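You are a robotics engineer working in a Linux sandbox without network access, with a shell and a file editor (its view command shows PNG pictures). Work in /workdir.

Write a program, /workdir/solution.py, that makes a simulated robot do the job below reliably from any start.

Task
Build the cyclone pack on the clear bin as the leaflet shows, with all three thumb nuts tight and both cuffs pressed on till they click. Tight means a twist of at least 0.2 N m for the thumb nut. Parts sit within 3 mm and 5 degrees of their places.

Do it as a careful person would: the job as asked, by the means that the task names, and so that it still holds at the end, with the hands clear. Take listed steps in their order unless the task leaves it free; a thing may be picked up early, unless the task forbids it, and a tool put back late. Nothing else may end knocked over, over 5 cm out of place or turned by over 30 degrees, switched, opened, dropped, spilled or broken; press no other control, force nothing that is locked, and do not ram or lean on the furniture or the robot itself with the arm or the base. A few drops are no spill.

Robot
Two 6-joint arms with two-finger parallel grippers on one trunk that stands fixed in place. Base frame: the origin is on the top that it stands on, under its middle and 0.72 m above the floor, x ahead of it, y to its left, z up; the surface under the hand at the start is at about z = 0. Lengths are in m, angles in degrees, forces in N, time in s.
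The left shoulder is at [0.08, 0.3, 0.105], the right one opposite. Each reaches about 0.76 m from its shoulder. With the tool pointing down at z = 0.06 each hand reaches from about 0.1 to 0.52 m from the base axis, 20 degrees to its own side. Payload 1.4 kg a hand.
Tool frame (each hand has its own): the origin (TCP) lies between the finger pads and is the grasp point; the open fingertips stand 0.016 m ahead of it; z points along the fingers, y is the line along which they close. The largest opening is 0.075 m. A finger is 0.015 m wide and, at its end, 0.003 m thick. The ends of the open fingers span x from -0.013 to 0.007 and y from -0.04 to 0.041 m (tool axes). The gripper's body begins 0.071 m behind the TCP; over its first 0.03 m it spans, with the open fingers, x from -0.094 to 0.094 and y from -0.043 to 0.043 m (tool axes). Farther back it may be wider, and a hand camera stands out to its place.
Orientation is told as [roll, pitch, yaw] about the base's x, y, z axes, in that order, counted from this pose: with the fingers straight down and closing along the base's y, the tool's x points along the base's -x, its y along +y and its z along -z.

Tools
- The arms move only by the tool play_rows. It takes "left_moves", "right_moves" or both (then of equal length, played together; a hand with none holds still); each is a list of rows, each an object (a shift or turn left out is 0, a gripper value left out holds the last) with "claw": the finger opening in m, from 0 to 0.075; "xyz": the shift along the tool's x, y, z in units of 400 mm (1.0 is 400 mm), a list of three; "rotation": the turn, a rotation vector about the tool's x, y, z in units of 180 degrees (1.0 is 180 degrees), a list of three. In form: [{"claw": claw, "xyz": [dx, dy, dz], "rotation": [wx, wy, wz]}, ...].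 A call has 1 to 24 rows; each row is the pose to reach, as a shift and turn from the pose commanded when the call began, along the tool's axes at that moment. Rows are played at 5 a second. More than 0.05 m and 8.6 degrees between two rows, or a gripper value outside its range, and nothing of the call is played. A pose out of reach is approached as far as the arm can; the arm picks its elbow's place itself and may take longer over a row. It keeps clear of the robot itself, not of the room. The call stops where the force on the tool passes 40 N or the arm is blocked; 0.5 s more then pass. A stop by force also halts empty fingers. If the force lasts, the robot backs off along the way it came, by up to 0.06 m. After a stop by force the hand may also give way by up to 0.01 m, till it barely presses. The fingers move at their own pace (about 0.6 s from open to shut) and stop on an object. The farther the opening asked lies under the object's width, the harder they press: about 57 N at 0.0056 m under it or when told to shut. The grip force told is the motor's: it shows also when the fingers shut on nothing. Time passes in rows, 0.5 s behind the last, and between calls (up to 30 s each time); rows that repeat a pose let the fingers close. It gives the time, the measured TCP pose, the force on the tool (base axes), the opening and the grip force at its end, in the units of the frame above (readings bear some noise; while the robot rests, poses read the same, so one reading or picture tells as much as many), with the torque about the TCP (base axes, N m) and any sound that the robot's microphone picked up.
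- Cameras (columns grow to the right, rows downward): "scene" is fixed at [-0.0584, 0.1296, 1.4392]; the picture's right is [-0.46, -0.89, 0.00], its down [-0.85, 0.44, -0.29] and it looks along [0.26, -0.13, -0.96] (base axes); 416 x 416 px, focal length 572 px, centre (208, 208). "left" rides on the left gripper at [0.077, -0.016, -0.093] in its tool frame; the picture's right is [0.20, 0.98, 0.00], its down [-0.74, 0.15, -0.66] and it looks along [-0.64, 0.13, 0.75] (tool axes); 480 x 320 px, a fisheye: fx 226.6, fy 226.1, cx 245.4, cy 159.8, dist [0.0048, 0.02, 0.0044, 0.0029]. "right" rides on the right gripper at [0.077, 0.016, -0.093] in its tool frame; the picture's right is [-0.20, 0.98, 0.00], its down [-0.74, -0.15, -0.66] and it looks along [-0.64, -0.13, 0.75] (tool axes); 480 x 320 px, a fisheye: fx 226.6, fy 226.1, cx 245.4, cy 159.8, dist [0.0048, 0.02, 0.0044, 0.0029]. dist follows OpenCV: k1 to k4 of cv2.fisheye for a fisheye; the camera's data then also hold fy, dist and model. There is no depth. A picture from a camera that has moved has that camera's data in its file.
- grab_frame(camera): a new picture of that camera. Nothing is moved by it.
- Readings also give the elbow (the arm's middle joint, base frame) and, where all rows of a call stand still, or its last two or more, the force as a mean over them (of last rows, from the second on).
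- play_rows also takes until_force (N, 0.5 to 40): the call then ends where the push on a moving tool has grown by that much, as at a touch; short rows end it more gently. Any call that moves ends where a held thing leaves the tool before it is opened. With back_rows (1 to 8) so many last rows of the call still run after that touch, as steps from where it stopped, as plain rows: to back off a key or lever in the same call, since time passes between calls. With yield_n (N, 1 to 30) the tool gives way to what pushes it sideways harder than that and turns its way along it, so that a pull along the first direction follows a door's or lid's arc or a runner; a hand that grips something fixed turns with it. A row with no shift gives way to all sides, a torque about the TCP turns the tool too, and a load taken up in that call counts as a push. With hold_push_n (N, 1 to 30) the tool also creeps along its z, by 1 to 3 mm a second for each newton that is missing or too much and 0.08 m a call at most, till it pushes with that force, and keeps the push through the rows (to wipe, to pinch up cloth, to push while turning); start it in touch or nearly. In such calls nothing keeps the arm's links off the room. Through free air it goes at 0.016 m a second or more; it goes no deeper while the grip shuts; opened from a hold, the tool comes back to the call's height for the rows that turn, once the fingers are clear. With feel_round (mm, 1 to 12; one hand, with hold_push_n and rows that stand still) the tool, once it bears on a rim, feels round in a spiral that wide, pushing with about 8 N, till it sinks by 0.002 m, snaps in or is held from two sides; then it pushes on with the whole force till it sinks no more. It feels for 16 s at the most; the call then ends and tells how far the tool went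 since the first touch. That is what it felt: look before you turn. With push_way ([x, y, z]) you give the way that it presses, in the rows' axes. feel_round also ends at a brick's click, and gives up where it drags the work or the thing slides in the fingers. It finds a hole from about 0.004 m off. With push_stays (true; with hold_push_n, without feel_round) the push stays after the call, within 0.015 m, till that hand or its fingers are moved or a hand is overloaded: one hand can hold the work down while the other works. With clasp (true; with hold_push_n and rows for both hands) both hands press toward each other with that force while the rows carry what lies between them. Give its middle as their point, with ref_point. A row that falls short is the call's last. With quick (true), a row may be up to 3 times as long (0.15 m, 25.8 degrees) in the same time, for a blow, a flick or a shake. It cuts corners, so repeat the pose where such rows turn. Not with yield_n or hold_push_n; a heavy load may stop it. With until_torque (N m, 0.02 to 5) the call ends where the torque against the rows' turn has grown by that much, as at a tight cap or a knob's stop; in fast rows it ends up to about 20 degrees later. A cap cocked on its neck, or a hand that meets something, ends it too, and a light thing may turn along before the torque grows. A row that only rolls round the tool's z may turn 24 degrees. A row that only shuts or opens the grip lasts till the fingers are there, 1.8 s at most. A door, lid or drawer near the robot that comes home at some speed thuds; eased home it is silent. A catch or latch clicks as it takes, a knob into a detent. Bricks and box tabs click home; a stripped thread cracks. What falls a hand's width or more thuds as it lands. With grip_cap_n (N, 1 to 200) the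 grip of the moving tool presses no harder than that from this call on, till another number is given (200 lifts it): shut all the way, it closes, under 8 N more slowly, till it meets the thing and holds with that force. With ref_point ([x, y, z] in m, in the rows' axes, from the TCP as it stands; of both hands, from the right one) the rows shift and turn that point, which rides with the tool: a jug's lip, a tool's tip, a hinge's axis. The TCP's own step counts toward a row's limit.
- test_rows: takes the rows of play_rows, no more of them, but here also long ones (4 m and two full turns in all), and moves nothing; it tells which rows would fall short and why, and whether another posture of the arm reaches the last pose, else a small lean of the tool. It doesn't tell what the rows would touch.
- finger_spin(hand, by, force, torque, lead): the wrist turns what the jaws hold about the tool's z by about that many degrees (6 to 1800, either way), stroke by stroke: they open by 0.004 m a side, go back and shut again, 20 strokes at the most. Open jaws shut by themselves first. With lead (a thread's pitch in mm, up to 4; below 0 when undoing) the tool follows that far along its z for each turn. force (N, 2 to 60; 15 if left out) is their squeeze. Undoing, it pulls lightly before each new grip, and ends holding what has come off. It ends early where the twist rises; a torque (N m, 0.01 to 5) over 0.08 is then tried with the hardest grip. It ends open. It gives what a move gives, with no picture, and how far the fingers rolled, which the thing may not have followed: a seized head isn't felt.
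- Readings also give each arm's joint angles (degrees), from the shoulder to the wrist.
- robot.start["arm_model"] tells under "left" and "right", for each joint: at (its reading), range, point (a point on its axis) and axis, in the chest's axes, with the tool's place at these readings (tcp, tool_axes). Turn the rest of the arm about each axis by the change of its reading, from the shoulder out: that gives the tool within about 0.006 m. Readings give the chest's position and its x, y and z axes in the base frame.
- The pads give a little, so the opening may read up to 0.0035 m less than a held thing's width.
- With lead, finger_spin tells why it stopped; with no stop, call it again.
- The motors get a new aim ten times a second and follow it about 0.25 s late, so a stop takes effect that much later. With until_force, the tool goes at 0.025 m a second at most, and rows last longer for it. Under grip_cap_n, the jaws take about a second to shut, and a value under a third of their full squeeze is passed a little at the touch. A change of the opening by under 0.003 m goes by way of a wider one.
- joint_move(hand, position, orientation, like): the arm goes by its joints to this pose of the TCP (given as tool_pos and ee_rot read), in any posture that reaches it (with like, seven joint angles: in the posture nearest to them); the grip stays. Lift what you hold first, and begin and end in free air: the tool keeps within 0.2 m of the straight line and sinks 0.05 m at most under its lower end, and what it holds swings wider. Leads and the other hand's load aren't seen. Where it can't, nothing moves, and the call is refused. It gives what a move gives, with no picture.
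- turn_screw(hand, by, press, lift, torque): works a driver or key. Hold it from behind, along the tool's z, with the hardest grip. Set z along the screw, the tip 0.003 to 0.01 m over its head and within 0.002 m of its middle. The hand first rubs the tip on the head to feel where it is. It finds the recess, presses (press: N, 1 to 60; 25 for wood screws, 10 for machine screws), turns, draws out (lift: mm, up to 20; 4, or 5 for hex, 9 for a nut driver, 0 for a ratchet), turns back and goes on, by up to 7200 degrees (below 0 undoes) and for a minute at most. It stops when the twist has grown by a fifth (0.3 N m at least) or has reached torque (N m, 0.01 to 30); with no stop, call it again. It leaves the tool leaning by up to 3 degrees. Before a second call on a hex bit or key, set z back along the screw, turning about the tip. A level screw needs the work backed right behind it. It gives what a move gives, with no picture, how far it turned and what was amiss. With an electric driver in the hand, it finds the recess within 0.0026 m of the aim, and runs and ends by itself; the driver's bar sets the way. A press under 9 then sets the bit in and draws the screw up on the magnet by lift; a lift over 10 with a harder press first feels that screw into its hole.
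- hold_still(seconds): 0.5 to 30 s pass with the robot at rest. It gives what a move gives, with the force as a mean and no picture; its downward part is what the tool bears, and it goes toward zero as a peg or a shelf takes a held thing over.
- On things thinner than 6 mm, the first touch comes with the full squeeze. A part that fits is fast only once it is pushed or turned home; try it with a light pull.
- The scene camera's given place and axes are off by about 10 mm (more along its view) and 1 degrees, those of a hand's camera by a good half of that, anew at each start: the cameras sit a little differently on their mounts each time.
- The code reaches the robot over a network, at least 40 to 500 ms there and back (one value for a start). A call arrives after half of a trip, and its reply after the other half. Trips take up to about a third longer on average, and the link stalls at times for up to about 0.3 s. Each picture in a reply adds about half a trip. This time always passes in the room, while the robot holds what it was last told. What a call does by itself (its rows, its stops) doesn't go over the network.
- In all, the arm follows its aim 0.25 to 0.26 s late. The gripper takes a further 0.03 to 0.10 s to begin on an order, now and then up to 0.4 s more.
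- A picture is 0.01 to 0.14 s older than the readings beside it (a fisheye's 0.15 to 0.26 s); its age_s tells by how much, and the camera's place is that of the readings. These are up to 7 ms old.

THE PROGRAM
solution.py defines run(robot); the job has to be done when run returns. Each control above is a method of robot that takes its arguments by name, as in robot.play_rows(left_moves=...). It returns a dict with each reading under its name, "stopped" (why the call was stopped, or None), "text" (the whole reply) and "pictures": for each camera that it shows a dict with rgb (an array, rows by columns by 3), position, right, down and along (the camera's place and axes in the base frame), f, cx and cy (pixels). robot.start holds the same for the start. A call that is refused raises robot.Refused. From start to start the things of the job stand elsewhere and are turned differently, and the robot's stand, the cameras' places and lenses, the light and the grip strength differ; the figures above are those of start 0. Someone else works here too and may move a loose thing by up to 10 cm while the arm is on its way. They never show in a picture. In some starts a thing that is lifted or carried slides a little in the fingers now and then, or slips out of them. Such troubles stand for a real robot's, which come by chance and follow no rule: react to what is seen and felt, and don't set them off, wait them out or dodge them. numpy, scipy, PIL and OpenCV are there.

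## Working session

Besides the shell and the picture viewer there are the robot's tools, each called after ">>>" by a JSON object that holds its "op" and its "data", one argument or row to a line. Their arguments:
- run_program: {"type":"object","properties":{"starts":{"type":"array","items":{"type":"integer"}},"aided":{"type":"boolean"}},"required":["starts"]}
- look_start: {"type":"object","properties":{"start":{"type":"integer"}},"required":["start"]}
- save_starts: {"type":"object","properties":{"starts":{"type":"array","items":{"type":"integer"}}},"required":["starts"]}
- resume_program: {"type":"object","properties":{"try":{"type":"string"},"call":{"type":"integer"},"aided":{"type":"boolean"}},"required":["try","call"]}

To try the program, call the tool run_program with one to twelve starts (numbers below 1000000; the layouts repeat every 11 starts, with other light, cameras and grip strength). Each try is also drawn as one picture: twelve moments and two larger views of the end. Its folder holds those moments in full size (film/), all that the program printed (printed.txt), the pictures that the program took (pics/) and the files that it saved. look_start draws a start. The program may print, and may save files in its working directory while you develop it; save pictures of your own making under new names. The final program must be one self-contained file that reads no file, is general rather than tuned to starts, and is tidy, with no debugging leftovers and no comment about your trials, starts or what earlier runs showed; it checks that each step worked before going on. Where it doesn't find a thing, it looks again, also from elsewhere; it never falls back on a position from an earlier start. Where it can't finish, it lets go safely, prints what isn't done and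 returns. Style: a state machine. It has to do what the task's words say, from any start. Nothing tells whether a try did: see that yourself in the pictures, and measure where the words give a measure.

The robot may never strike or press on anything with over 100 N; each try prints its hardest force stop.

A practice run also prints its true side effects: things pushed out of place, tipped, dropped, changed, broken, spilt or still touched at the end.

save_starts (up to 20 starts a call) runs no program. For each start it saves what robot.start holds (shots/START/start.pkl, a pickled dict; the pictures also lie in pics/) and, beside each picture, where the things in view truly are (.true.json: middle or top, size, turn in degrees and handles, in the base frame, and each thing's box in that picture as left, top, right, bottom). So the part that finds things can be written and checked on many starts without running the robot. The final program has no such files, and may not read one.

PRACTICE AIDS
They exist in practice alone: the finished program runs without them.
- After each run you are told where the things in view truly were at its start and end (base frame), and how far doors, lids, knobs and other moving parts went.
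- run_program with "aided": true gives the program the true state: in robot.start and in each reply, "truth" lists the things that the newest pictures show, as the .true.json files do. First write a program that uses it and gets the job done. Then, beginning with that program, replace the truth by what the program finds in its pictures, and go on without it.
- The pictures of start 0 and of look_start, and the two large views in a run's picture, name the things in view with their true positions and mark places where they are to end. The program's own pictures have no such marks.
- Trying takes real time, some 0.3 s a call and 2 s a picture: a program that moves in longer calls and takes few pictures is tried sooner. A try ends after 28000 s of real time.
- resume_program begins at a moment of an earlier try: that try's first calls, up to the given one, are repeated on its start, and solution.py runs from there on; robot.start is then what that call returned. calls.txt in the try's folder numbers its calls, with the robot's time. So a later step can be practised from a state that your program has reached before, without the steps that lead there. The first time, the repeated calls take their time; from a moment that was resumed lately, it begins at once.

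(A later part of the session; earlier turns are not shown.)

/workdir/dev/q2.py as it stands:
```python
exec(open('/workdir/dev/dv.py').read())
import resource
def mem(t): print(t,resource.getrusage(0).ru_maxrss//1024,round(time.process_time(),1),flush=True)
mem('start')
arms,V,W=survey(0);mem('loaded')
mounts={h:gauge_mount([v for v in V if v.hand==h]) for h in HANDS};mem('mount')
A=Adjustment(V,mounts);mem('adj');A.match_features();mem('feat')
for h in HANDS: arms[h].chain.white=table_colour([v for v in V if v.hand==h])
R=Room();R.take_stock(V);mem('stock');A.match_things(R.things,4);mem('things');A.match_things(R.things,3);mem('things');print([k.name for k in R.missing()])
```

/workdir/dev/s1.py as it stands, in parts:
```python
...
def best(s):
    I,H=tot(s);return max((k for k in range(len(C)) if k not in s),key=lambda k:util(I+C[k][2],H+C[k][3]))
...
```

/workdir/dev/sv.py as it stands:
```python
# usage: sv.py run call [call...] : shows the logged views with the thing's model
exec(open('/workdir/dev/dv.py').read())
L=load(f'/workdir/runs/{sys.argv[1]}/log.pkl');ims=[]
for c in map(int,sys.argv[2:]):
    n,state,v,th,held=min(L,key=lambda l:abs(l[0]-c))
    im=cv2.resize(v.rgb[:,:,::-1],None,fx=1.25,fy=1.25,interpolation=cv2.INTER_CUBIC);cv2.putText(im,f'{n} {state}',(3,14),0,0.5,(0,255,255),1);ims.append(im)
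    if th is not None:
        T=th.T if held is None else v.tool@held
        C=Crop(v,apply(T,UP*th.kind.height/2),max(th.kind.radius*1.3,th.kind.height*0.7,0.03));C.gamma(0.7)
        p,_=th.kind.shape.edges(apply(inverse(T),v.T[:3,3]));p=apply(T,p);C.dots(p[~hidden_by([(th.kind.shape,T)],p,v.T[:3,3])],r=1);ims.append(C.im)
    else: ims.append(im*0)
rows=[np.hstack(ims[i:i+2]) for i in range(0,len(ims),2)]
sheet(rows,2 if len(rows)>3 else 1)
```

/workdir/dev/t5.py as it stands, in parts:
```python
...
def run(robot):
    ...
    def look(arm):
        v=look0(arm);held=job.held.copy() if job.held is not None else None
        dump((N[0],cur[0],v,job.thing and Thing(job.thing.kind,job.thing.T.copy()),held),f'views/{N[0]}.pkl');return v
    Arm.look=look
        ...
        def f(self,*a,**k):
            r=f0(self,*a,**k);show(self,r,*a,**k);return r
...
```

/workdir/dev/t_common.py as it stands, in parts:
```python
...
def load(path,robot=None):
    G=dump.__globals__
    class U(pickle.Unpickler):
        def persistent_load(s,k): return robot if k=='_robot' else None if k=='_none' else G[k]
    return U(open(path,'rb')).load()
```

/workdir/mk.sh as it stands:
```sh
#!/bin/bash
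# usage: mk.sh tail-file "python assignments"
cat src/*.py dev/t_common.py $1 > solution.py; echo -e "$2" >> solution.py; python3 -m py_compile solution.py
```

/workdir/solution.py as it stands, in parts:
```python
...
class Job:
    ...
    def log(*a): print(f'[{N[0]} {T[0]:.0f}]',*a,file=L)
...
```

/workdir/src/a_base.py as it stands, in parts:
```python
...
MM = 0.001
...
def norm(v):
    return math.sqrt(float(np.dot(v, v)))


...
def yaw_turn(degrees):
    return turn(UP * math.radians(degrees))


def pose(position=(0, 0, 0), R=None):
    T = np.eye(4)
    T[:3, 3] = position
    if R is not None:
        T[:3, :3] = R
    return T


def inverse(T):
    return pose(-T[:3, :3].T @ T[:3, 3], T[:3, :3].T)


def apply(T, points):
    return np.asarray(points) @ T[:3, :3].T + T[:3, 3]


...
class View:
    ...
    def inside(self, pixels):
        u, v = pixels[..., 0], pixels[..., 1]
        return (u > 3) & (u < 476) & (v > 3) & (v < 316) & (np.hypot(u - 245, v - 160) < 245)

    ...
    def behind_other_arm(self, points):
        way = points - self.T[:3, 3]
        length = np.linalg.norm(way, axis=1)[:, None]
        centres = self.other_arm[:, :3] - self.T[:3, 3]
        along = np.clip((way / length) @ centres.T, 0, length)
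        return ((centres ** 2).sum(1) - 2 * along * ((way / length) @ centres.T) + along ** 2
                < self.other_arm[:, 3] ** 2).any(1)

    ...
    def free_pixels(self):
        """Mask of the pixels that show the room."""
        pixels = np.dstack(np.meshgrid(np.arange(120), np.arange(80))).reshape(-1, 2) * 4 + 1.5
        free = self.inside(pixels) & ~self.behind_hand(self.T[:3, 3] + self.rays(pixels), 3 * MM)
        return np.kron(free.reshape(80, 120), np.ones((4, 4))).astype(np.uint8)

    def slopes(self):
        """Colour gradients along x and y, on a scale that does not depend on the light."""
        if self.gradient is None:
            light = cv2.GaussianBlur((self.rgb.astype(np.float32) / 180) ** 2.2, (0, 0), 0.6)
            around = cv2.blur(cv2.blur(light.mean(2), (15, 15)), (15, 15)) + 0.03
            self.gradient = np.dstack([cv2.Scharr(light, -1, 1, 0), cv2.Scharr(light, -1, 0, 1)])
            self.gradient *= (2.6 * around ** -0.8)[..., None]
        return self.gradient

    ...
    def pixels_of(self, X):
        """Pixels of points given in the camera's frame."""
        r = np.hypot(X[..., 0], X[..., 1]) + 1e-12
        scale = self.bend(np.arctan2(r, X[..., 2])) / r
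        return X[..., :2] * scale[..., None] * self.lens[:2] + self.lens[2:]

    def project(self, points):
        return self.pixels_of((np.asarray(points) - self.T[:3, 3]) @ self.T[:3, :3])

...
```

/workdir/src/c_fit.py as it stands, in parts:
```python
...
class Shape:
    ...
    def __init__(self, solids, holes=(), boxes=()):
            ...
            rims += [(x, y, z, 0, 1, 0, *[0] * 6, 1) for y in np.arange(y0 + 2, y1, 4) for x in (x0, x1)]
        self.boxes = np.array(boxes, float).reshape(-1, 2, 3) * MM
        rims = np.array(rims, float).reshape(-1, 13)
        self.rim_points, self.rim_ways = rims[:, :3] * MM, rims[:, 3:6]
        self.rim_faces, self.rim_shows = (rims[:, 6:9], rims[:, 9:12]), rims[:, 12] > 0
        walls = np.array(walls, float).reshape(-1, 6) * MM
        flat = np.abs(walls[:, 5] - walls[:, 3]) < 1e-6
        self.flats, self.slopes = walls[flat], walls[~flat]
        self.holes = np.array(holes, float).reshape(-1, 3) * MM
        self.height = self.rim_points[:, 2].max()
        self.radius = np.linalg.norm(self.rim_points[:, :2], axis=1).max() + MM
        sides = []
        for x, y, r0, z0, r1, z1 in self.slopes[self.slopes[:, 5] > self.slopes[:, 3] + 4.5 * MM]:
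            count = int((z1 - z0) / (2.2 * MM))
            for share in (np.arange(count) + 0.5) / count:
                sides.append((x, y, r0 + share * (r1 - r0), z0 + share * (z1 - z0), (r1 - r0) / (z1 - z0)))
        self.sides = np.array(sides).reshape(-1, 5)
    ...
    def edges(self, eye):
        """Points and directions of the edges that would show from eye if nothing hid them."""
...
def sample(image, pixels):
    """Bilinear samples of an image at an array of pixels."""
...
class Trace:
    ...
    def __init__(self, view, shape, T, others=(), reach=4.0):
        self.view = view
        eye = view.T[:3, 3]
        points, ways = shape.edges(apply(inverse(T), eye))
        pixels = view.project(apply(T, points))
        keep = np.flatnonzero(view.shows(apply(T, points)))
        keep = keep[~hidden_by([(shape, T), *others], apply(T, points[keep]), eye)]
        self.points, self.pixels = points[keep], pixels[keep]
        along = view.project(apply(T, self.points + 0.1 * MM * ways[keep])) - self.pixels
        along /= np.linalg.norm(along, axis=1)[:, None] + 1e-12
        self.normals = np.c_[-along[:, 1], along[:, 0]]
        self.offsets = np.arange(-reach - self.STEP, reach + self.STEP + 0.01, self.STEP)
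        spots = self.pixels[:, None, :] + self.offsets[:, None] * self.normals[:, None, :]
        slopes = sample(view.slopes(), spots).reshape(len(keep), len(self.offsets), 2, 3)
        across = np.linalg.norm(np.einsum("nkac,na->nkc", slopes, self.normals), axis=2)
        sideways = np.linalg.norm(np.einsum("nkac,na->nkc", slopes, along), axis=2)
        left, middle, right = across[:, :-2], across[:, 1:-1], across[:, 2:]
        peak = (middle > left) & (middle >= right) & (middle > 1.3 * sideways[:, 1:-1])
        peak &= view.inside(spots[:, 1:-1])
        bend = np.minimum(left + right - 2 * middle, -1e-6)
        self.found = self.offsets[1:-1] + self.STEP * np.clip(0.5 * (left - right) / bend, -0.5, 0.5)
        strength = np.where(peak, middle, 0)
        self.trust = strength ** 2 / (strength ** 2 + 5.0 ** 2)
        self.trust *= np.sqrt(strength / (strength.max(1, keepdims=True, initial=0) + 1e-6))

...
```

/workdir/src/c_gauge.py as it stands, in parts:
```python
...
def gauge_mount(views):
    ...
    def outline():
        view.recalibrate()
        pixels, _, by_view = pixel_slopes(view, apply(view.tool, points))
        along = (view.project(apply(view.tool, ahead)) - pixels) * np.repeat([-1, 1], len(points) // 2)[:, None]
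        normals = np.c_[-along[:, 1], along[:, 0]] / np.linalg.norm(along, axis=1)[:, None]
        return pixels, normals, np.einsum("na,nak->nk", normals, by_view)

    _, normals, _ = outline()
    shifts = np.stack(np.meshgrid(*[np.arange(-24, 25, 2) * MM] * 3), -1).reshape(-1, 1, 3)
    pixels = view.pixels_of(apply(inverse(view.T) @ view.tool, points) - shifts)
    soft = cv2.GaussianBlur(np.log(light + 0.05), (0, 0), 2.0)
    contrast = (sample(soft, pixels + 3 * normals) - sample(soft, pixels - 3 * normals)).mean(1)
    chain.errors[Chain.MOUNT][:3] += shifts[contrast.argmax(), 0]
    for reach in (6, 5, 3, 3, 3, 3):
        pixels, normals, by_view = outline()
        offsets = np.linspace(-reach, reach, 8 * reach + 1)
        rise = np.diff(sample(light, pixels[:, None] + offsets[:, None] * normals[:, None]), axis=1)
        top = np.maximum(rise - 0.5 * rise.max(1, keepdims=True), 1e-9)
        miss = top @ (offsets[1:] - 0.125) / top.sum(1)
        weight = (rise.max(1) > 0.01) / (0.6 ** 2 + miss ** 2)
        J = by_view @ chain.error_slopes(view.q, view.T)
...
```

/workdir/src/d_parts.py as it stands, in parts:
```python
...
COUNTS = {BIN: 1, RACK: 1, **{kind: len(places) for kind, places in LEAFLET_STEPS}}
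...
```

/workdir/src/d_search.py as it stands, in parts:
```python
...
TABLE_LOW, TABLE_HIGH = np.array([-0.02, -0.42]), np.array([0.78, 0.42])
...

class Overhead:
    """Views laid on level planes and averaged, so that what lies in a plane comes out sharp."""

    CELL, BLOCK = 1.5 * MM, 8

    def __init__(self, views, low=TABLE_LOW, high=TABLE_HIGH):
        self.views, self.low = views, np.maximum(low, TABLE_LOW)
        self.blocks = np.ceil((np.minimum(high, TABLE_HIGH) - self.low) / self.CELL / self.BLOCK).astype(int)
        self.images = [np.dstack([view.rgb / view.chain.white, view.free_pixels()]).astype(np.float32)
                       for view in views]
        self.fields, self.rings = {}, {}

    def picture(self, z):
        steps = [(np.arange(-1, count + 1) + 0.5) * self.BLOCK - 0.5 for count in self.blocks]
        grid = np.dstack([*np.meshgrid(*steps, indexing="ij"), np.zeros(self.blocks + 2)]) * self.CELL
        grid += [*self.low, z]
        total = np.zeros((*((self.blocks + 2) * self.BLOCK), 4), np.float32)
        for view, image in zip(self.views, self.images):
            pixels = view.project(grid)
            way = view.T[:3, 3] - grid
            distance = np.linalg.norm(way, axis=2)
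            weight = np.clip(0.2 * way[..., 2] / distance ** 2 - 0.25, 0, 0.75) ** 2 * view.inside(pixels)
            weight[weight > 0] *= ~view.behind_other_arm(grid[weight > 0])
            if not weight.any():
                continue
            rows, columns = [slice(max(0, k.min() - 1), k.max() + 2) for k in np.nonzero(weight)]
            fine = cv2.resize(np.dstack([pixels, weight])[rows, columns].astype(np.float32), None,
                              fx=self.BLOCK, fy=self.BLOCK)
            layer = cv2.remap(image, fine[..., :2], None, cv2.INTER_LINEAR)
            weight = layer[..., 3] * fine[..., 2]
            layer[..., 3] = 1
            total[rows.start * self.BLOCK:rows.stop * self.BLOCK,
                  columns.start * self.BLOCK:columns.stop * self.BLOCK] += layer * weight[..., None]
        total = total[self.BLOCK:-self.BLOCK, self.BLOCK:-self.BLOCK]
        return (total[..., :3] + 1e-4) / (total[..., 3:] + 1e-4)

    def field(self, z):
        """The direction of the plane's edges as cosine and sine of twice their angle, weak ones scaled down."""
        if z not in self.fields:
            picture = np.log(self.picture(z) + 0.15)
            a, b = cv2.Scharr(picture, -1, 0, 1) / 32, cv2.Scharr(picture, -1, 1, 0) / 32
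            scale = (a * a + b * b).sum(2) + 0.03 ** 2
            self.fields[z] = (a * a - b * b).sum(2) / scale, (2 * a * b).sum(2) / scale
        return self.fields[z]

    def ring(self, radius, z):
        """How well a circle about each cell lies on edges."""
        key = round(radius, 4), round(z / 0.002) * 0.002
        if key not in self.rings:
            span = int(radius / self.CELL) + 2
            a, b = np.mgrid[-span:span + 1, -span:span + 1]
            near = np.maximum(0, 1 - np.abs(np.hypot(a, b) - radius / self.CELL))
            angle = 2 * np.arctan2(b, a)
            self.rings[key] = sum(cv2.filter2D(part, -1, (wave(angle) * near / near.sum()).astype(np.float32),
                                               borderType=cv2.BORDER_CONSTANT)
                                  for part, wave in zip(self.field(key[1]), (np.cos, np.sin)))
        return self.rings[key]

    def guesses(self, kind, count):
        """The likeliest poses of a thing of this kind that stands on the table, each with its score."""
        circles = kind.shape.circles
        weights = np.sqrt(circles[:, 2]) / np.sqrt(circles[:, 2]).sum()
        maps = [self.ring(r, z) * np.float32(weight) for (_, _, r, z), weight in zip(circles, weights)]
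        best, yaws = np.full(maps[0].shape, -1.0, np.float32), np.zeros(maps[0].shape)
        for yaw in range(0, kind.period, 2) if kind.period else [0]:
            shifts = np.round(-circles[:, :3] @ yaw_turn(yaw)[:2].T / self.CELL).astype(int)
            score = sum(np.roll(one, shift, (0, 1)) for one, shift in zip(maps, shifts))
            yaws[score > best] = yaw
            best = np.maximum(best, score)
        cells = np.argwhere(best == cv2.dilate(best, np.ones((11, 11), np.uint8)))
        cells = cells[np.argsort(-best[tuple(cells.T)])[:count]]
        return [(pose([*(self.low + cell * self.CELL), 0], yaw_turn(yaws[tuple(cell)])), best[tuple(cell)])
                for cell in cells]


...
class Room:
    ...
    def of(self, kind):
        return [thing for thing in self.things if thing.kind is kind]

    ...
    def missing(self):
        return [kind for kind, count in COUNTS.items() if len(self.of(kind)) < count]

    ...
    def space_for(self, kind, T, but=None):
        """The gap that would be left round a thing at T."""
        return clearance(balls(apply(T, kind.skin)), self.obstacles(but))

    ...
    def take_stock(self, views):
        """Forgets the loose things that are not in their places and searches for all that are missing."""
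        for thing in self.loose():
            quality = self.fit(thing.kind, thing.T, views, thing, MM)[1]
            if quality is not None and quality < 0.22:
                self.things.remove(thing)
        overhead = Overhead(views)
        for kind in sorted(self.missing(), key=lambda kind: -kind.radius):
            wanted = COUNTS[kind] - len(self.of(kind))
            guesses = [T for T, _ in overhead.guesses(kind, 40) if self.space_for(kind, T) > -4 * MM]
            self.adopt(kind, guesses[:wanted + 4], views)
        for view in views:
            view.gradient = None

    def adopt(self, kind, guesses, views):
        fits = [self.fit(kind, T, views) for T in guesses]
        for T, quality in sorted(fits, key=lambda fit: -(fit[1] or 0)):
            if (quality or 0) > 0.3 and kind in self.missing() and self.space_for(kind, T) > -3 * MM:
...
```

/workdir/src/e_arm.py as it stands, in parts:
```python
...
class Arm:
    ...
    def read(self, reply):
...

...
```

```bash
cd /workdir; python3 - <<'E'
def sub(path,a,b,n=1):
    s=open(path).read();assert s.count(a)>=1,(path,a);open(path,'w').write(s.replace(a,b) if n==0 else s.replace(a,b,n))
s=open('src/d_search.py').read()
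a=s.index('class Overhead');b=s.index('    def guesses(')
s=s[:a]+'''class Overhead:
    """Views laid on level planes and averaged, so that what lies in a plane comes out sharp."""

    CELL, BLOCK = 1.5 * MM, 8

    def __init__(self, views, kinds):
        self.views, self.rings = views, {}
        self.blocks = np.ceil((TABLE_HIGH - TABLE_LOW) / self.CELL / self.BLOCK).astype(int)
        self.images = [np.dstack([view.rgb, 255 * view.free_pixels()]) for view in views]
        keys = {self.key(r, z) for kind in kinds for _, _, r, z in kind.shape.circles}
        for height in {z for _, z in keys}:
            field = self.field(height)
            self.rings.update({(r, z): self.ring(r, field) for r, z in keys if z == height})

    @staticmethod
    def key(radius, z):
        return round(radius, 4), round(z / 0.002) * 0.002

    def picture(self, z):
        steps = [(np.arange(-1, count + 1) + 0.5) * self.BLOCK - 0.5 for count in self.blocks]
        grid = np.dstack([*np.meshgrid(*steps, indexing="ij"), np.zeros(self.blocks + 2)]) * self.CELL
        grid += [*TABLE_LOW, z]
        total = np.zeros((*((self.blocks + 2) * self.BLOCK), 4), np.float32)
        for view, image in zip(self.views, self.images):
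            pixels = view.project(grid)
            way = view.T[:3, 3] - grid
            distance = np.linalg.norm(way, axis=2)
            weight = np.clip(0.2 * way[..., 2] / distance ** 2 - 0.25, 0, 0.75) ** 2 * view.inside(pixels)
            weight[weight > 0] *= ~view.behind_other_arm(grid[weight > 0])
            if not weight.any():
                continue
            rows, columns = [slice(max(0, k.min() - 1), k.max() + 2) for k in np.nonzero(weight)]
            fine = cv2.resize(np.dstack([pixels, weight])[rows, columns].astype(np.float32), None,
                              fx=self.BLOCK, fy=self.BLOCK)
            layer = cv2.remap(image, fine[..., :2], None, cv2.INTER_LINEAR) / np.float32([*view.chain.white, 255])
            weight = layer[..., 3] * fine[..., 2]
            layer[..., 3] = 1
            total[rows.start * self.BLOCK:rows.stop * self.BLOCK,
                  columns.start * self.BLOCK:columns.stop * self.BLOCK] += layer * weight[..., None]
        total = total[self.BLOCK:-self.BLOCK, self.BLOCK:-self.BLOCK]
        return (total[..., :3] + 1e-4) / (total[..., 3:] + 1e-4)

    def field(self, z):
        """The direction of the plane's edges as cosine and sine of twice their angle, weak ones scaled down."""
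        picture = np.log(self.picture(z) + 0.15)
        a, b = cv2.Scharr(picture, -1, 0, 1) / 32, cv2.Scharr(picture, -1, 1, 0) / 32
        scale = (a * a + b * b).sum(2) + 0.03 ** 2
        return (a * a - b * b).sum(2) / scale, (2 * a * b).sum(2) / scale

    def ring(self, radius, field):
        """How well a circle about each cell lies on edges."""
        span = int(radius / self.CELL) + 2
        a, b = np.mgrid[-span:span + 1, -span:span + 1]
        near = np.maximum(0, 1 - np.abs(np.hypot(a, b) - radius / self.CELL))
        angle = 2 * np.arctan2(b, a)
        return sum(cv2.filter2D(part, -1, (wave(angle) * near / near.sum()).astype(np.float32),
                                borderType=cv2.BORDER_CONSTANT) for part, wave in zip(field, (np.cos, np.sin)))

'''+s[b:]
open('src/d_search.py','w').write(s)
sub('src/d_search.py','maps = [self.ring(r, z) * np.float32(weight)','maps = [self.rings[self.key(r, z)] * np.float32(weight)')
sub('src/d_search.py','''that stands on the table, each with its score."""''','''that stands on the table."""''')
sub('src/d_search.py','''        return [(pose([*(self.low + cell * self.CELL), 0], yaw_turn(yaws[tuple(cell)])), best[tuple(cell)])
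                for cell in cells]''','''        return [pose([*(TABLE_LOW + cell * self.CELL), 0], yaw_turn(yaws[tuple(cell)])) for cell in cells]''')
sub('src/d_search.py','''        overhead = Overhead(views)
        for kind in sorted(self.missing(), key=lambda kind: -kind.radius):
            wanted = COUNTS[kind] - len(self.of(kind))
            guesses = [T for T, _ in overhead.guesses(kind, 40) if self.space_for(kind, T) > -4 * MM]
            self.adopt(kind, guesses[:wanted + 4], views)
''','''        kinds = sorted(self.missing(), key=lambda kind: -kind.radius)
        for kind, guesses in zip(kinds, Overhead(views, kinds).guesses_for(kinds)):
            wanted = COUNTS[kind] - len(self.of(kind))
            self.adopt(kind, [T for T in guesses if self.space_for(kind, T) > -4 * MM][:wanted + 4], views)
''')
sub('src/d_search.py','''    def guesses(self, kind, count):''','''    def guesses_for(self, kinds):
        return [self.guesses(kind) for kind in kinds]

    def guesses(self, kind):''')
sub('src/d_search.py','[:count]]','[:40]]')
sub('src/a_base.py','''            self.gradient = np.dstack([cv2.Scharr(light, -1, 1, 0), cv2.Scharr(light, -1, 0, 1)])
            self.gradient *= (2.6 * around ** -0.8)[..., None]
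''','''            gradient = np.dstack([cv2.Scharr(light, -1, 1, 0), cv2.Scharr(light, -1, 0, 1)])
            self.gradient = np.round(gradient * (52 * around ** -0.8)[..., None]).astype(np.int16)
''')
sub('src/c_fit.py','''spots).reshape(len(keep), len(self.offsets), 2, 3)''','''spots).reshape(len(keep), len(self.offsets), 2, 3) / 20''')
sub('src/c_gauge.py','''    pixels = view.pixels_of(apply(inverse(view.T) @ view.tool, points) - shifts)
    soft = cv2.GaussianBlur(np.log(light + 0.05), (0, 0), 2.0)
    contrast = (sample(soft, pixels + 3 * normals) - sample(soft, pixels - 3 * normals)).mean(1)
''','''    soft, contrast = cv2.GaussianBlur(np.log(light + 0.05), (0, 0), 2.0), 0.0
    for point, normal in zip(apply(inverse(view.T) @ view.tool, points), normals):
        pixels = view.pixels_of(point - shifts)
        contrast = contrast + sample(soft, pixels + 3 * normal) - sample(soft, pixels - 3 * normal)
''')
sub('src/c_gauge.py',".reshape(-1, 1, 3)",".reshape(-1, 3)")
sub('src/c_gauge.py',"shifts[contrast.argmax(), 0]","shifts[contrast.argmax()]")
E
python3 dev/q2.py
```

```text
start 94 0.6
loaded 111 0.7
mount 159 1.2
adj 159 1.2
feat 163 7.7
stock 227 26.1
things 227 29.2
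things 227 33.3
[]
```

```bash
cd /workdir; python3 - <<'E'
s=open('dev/t5.py').read()
s=s.replace("job.thing.T.copy()),held),f'views","job.thing.T.copy()),held,list(TR)),f'views")
open('dev/t5.py','w').write(s)
s=open('dev/sv.py').read()
s=s.replace("L=load(f'/workdir/runs/{sys.argv[1]}/log.pkl');ims=[]","R=f'/workdir/runs/{sys.argv[1]}/views/';NS=[int(f[:-4]) for f in os.listdir(R)];ims=[]")
s=s.replace("n,state,v,th,held=min(L,key=lambda l:abs(l[0]-c))","n,state,v,th,held,tr=load(R+f'{min(NS,key=lambda n:abs(n-c))}.pkl')")
open('dev/sv.py','w').write(s)
E
./mk.sh dev/t5.py "" && echo built
```

```text
built
```

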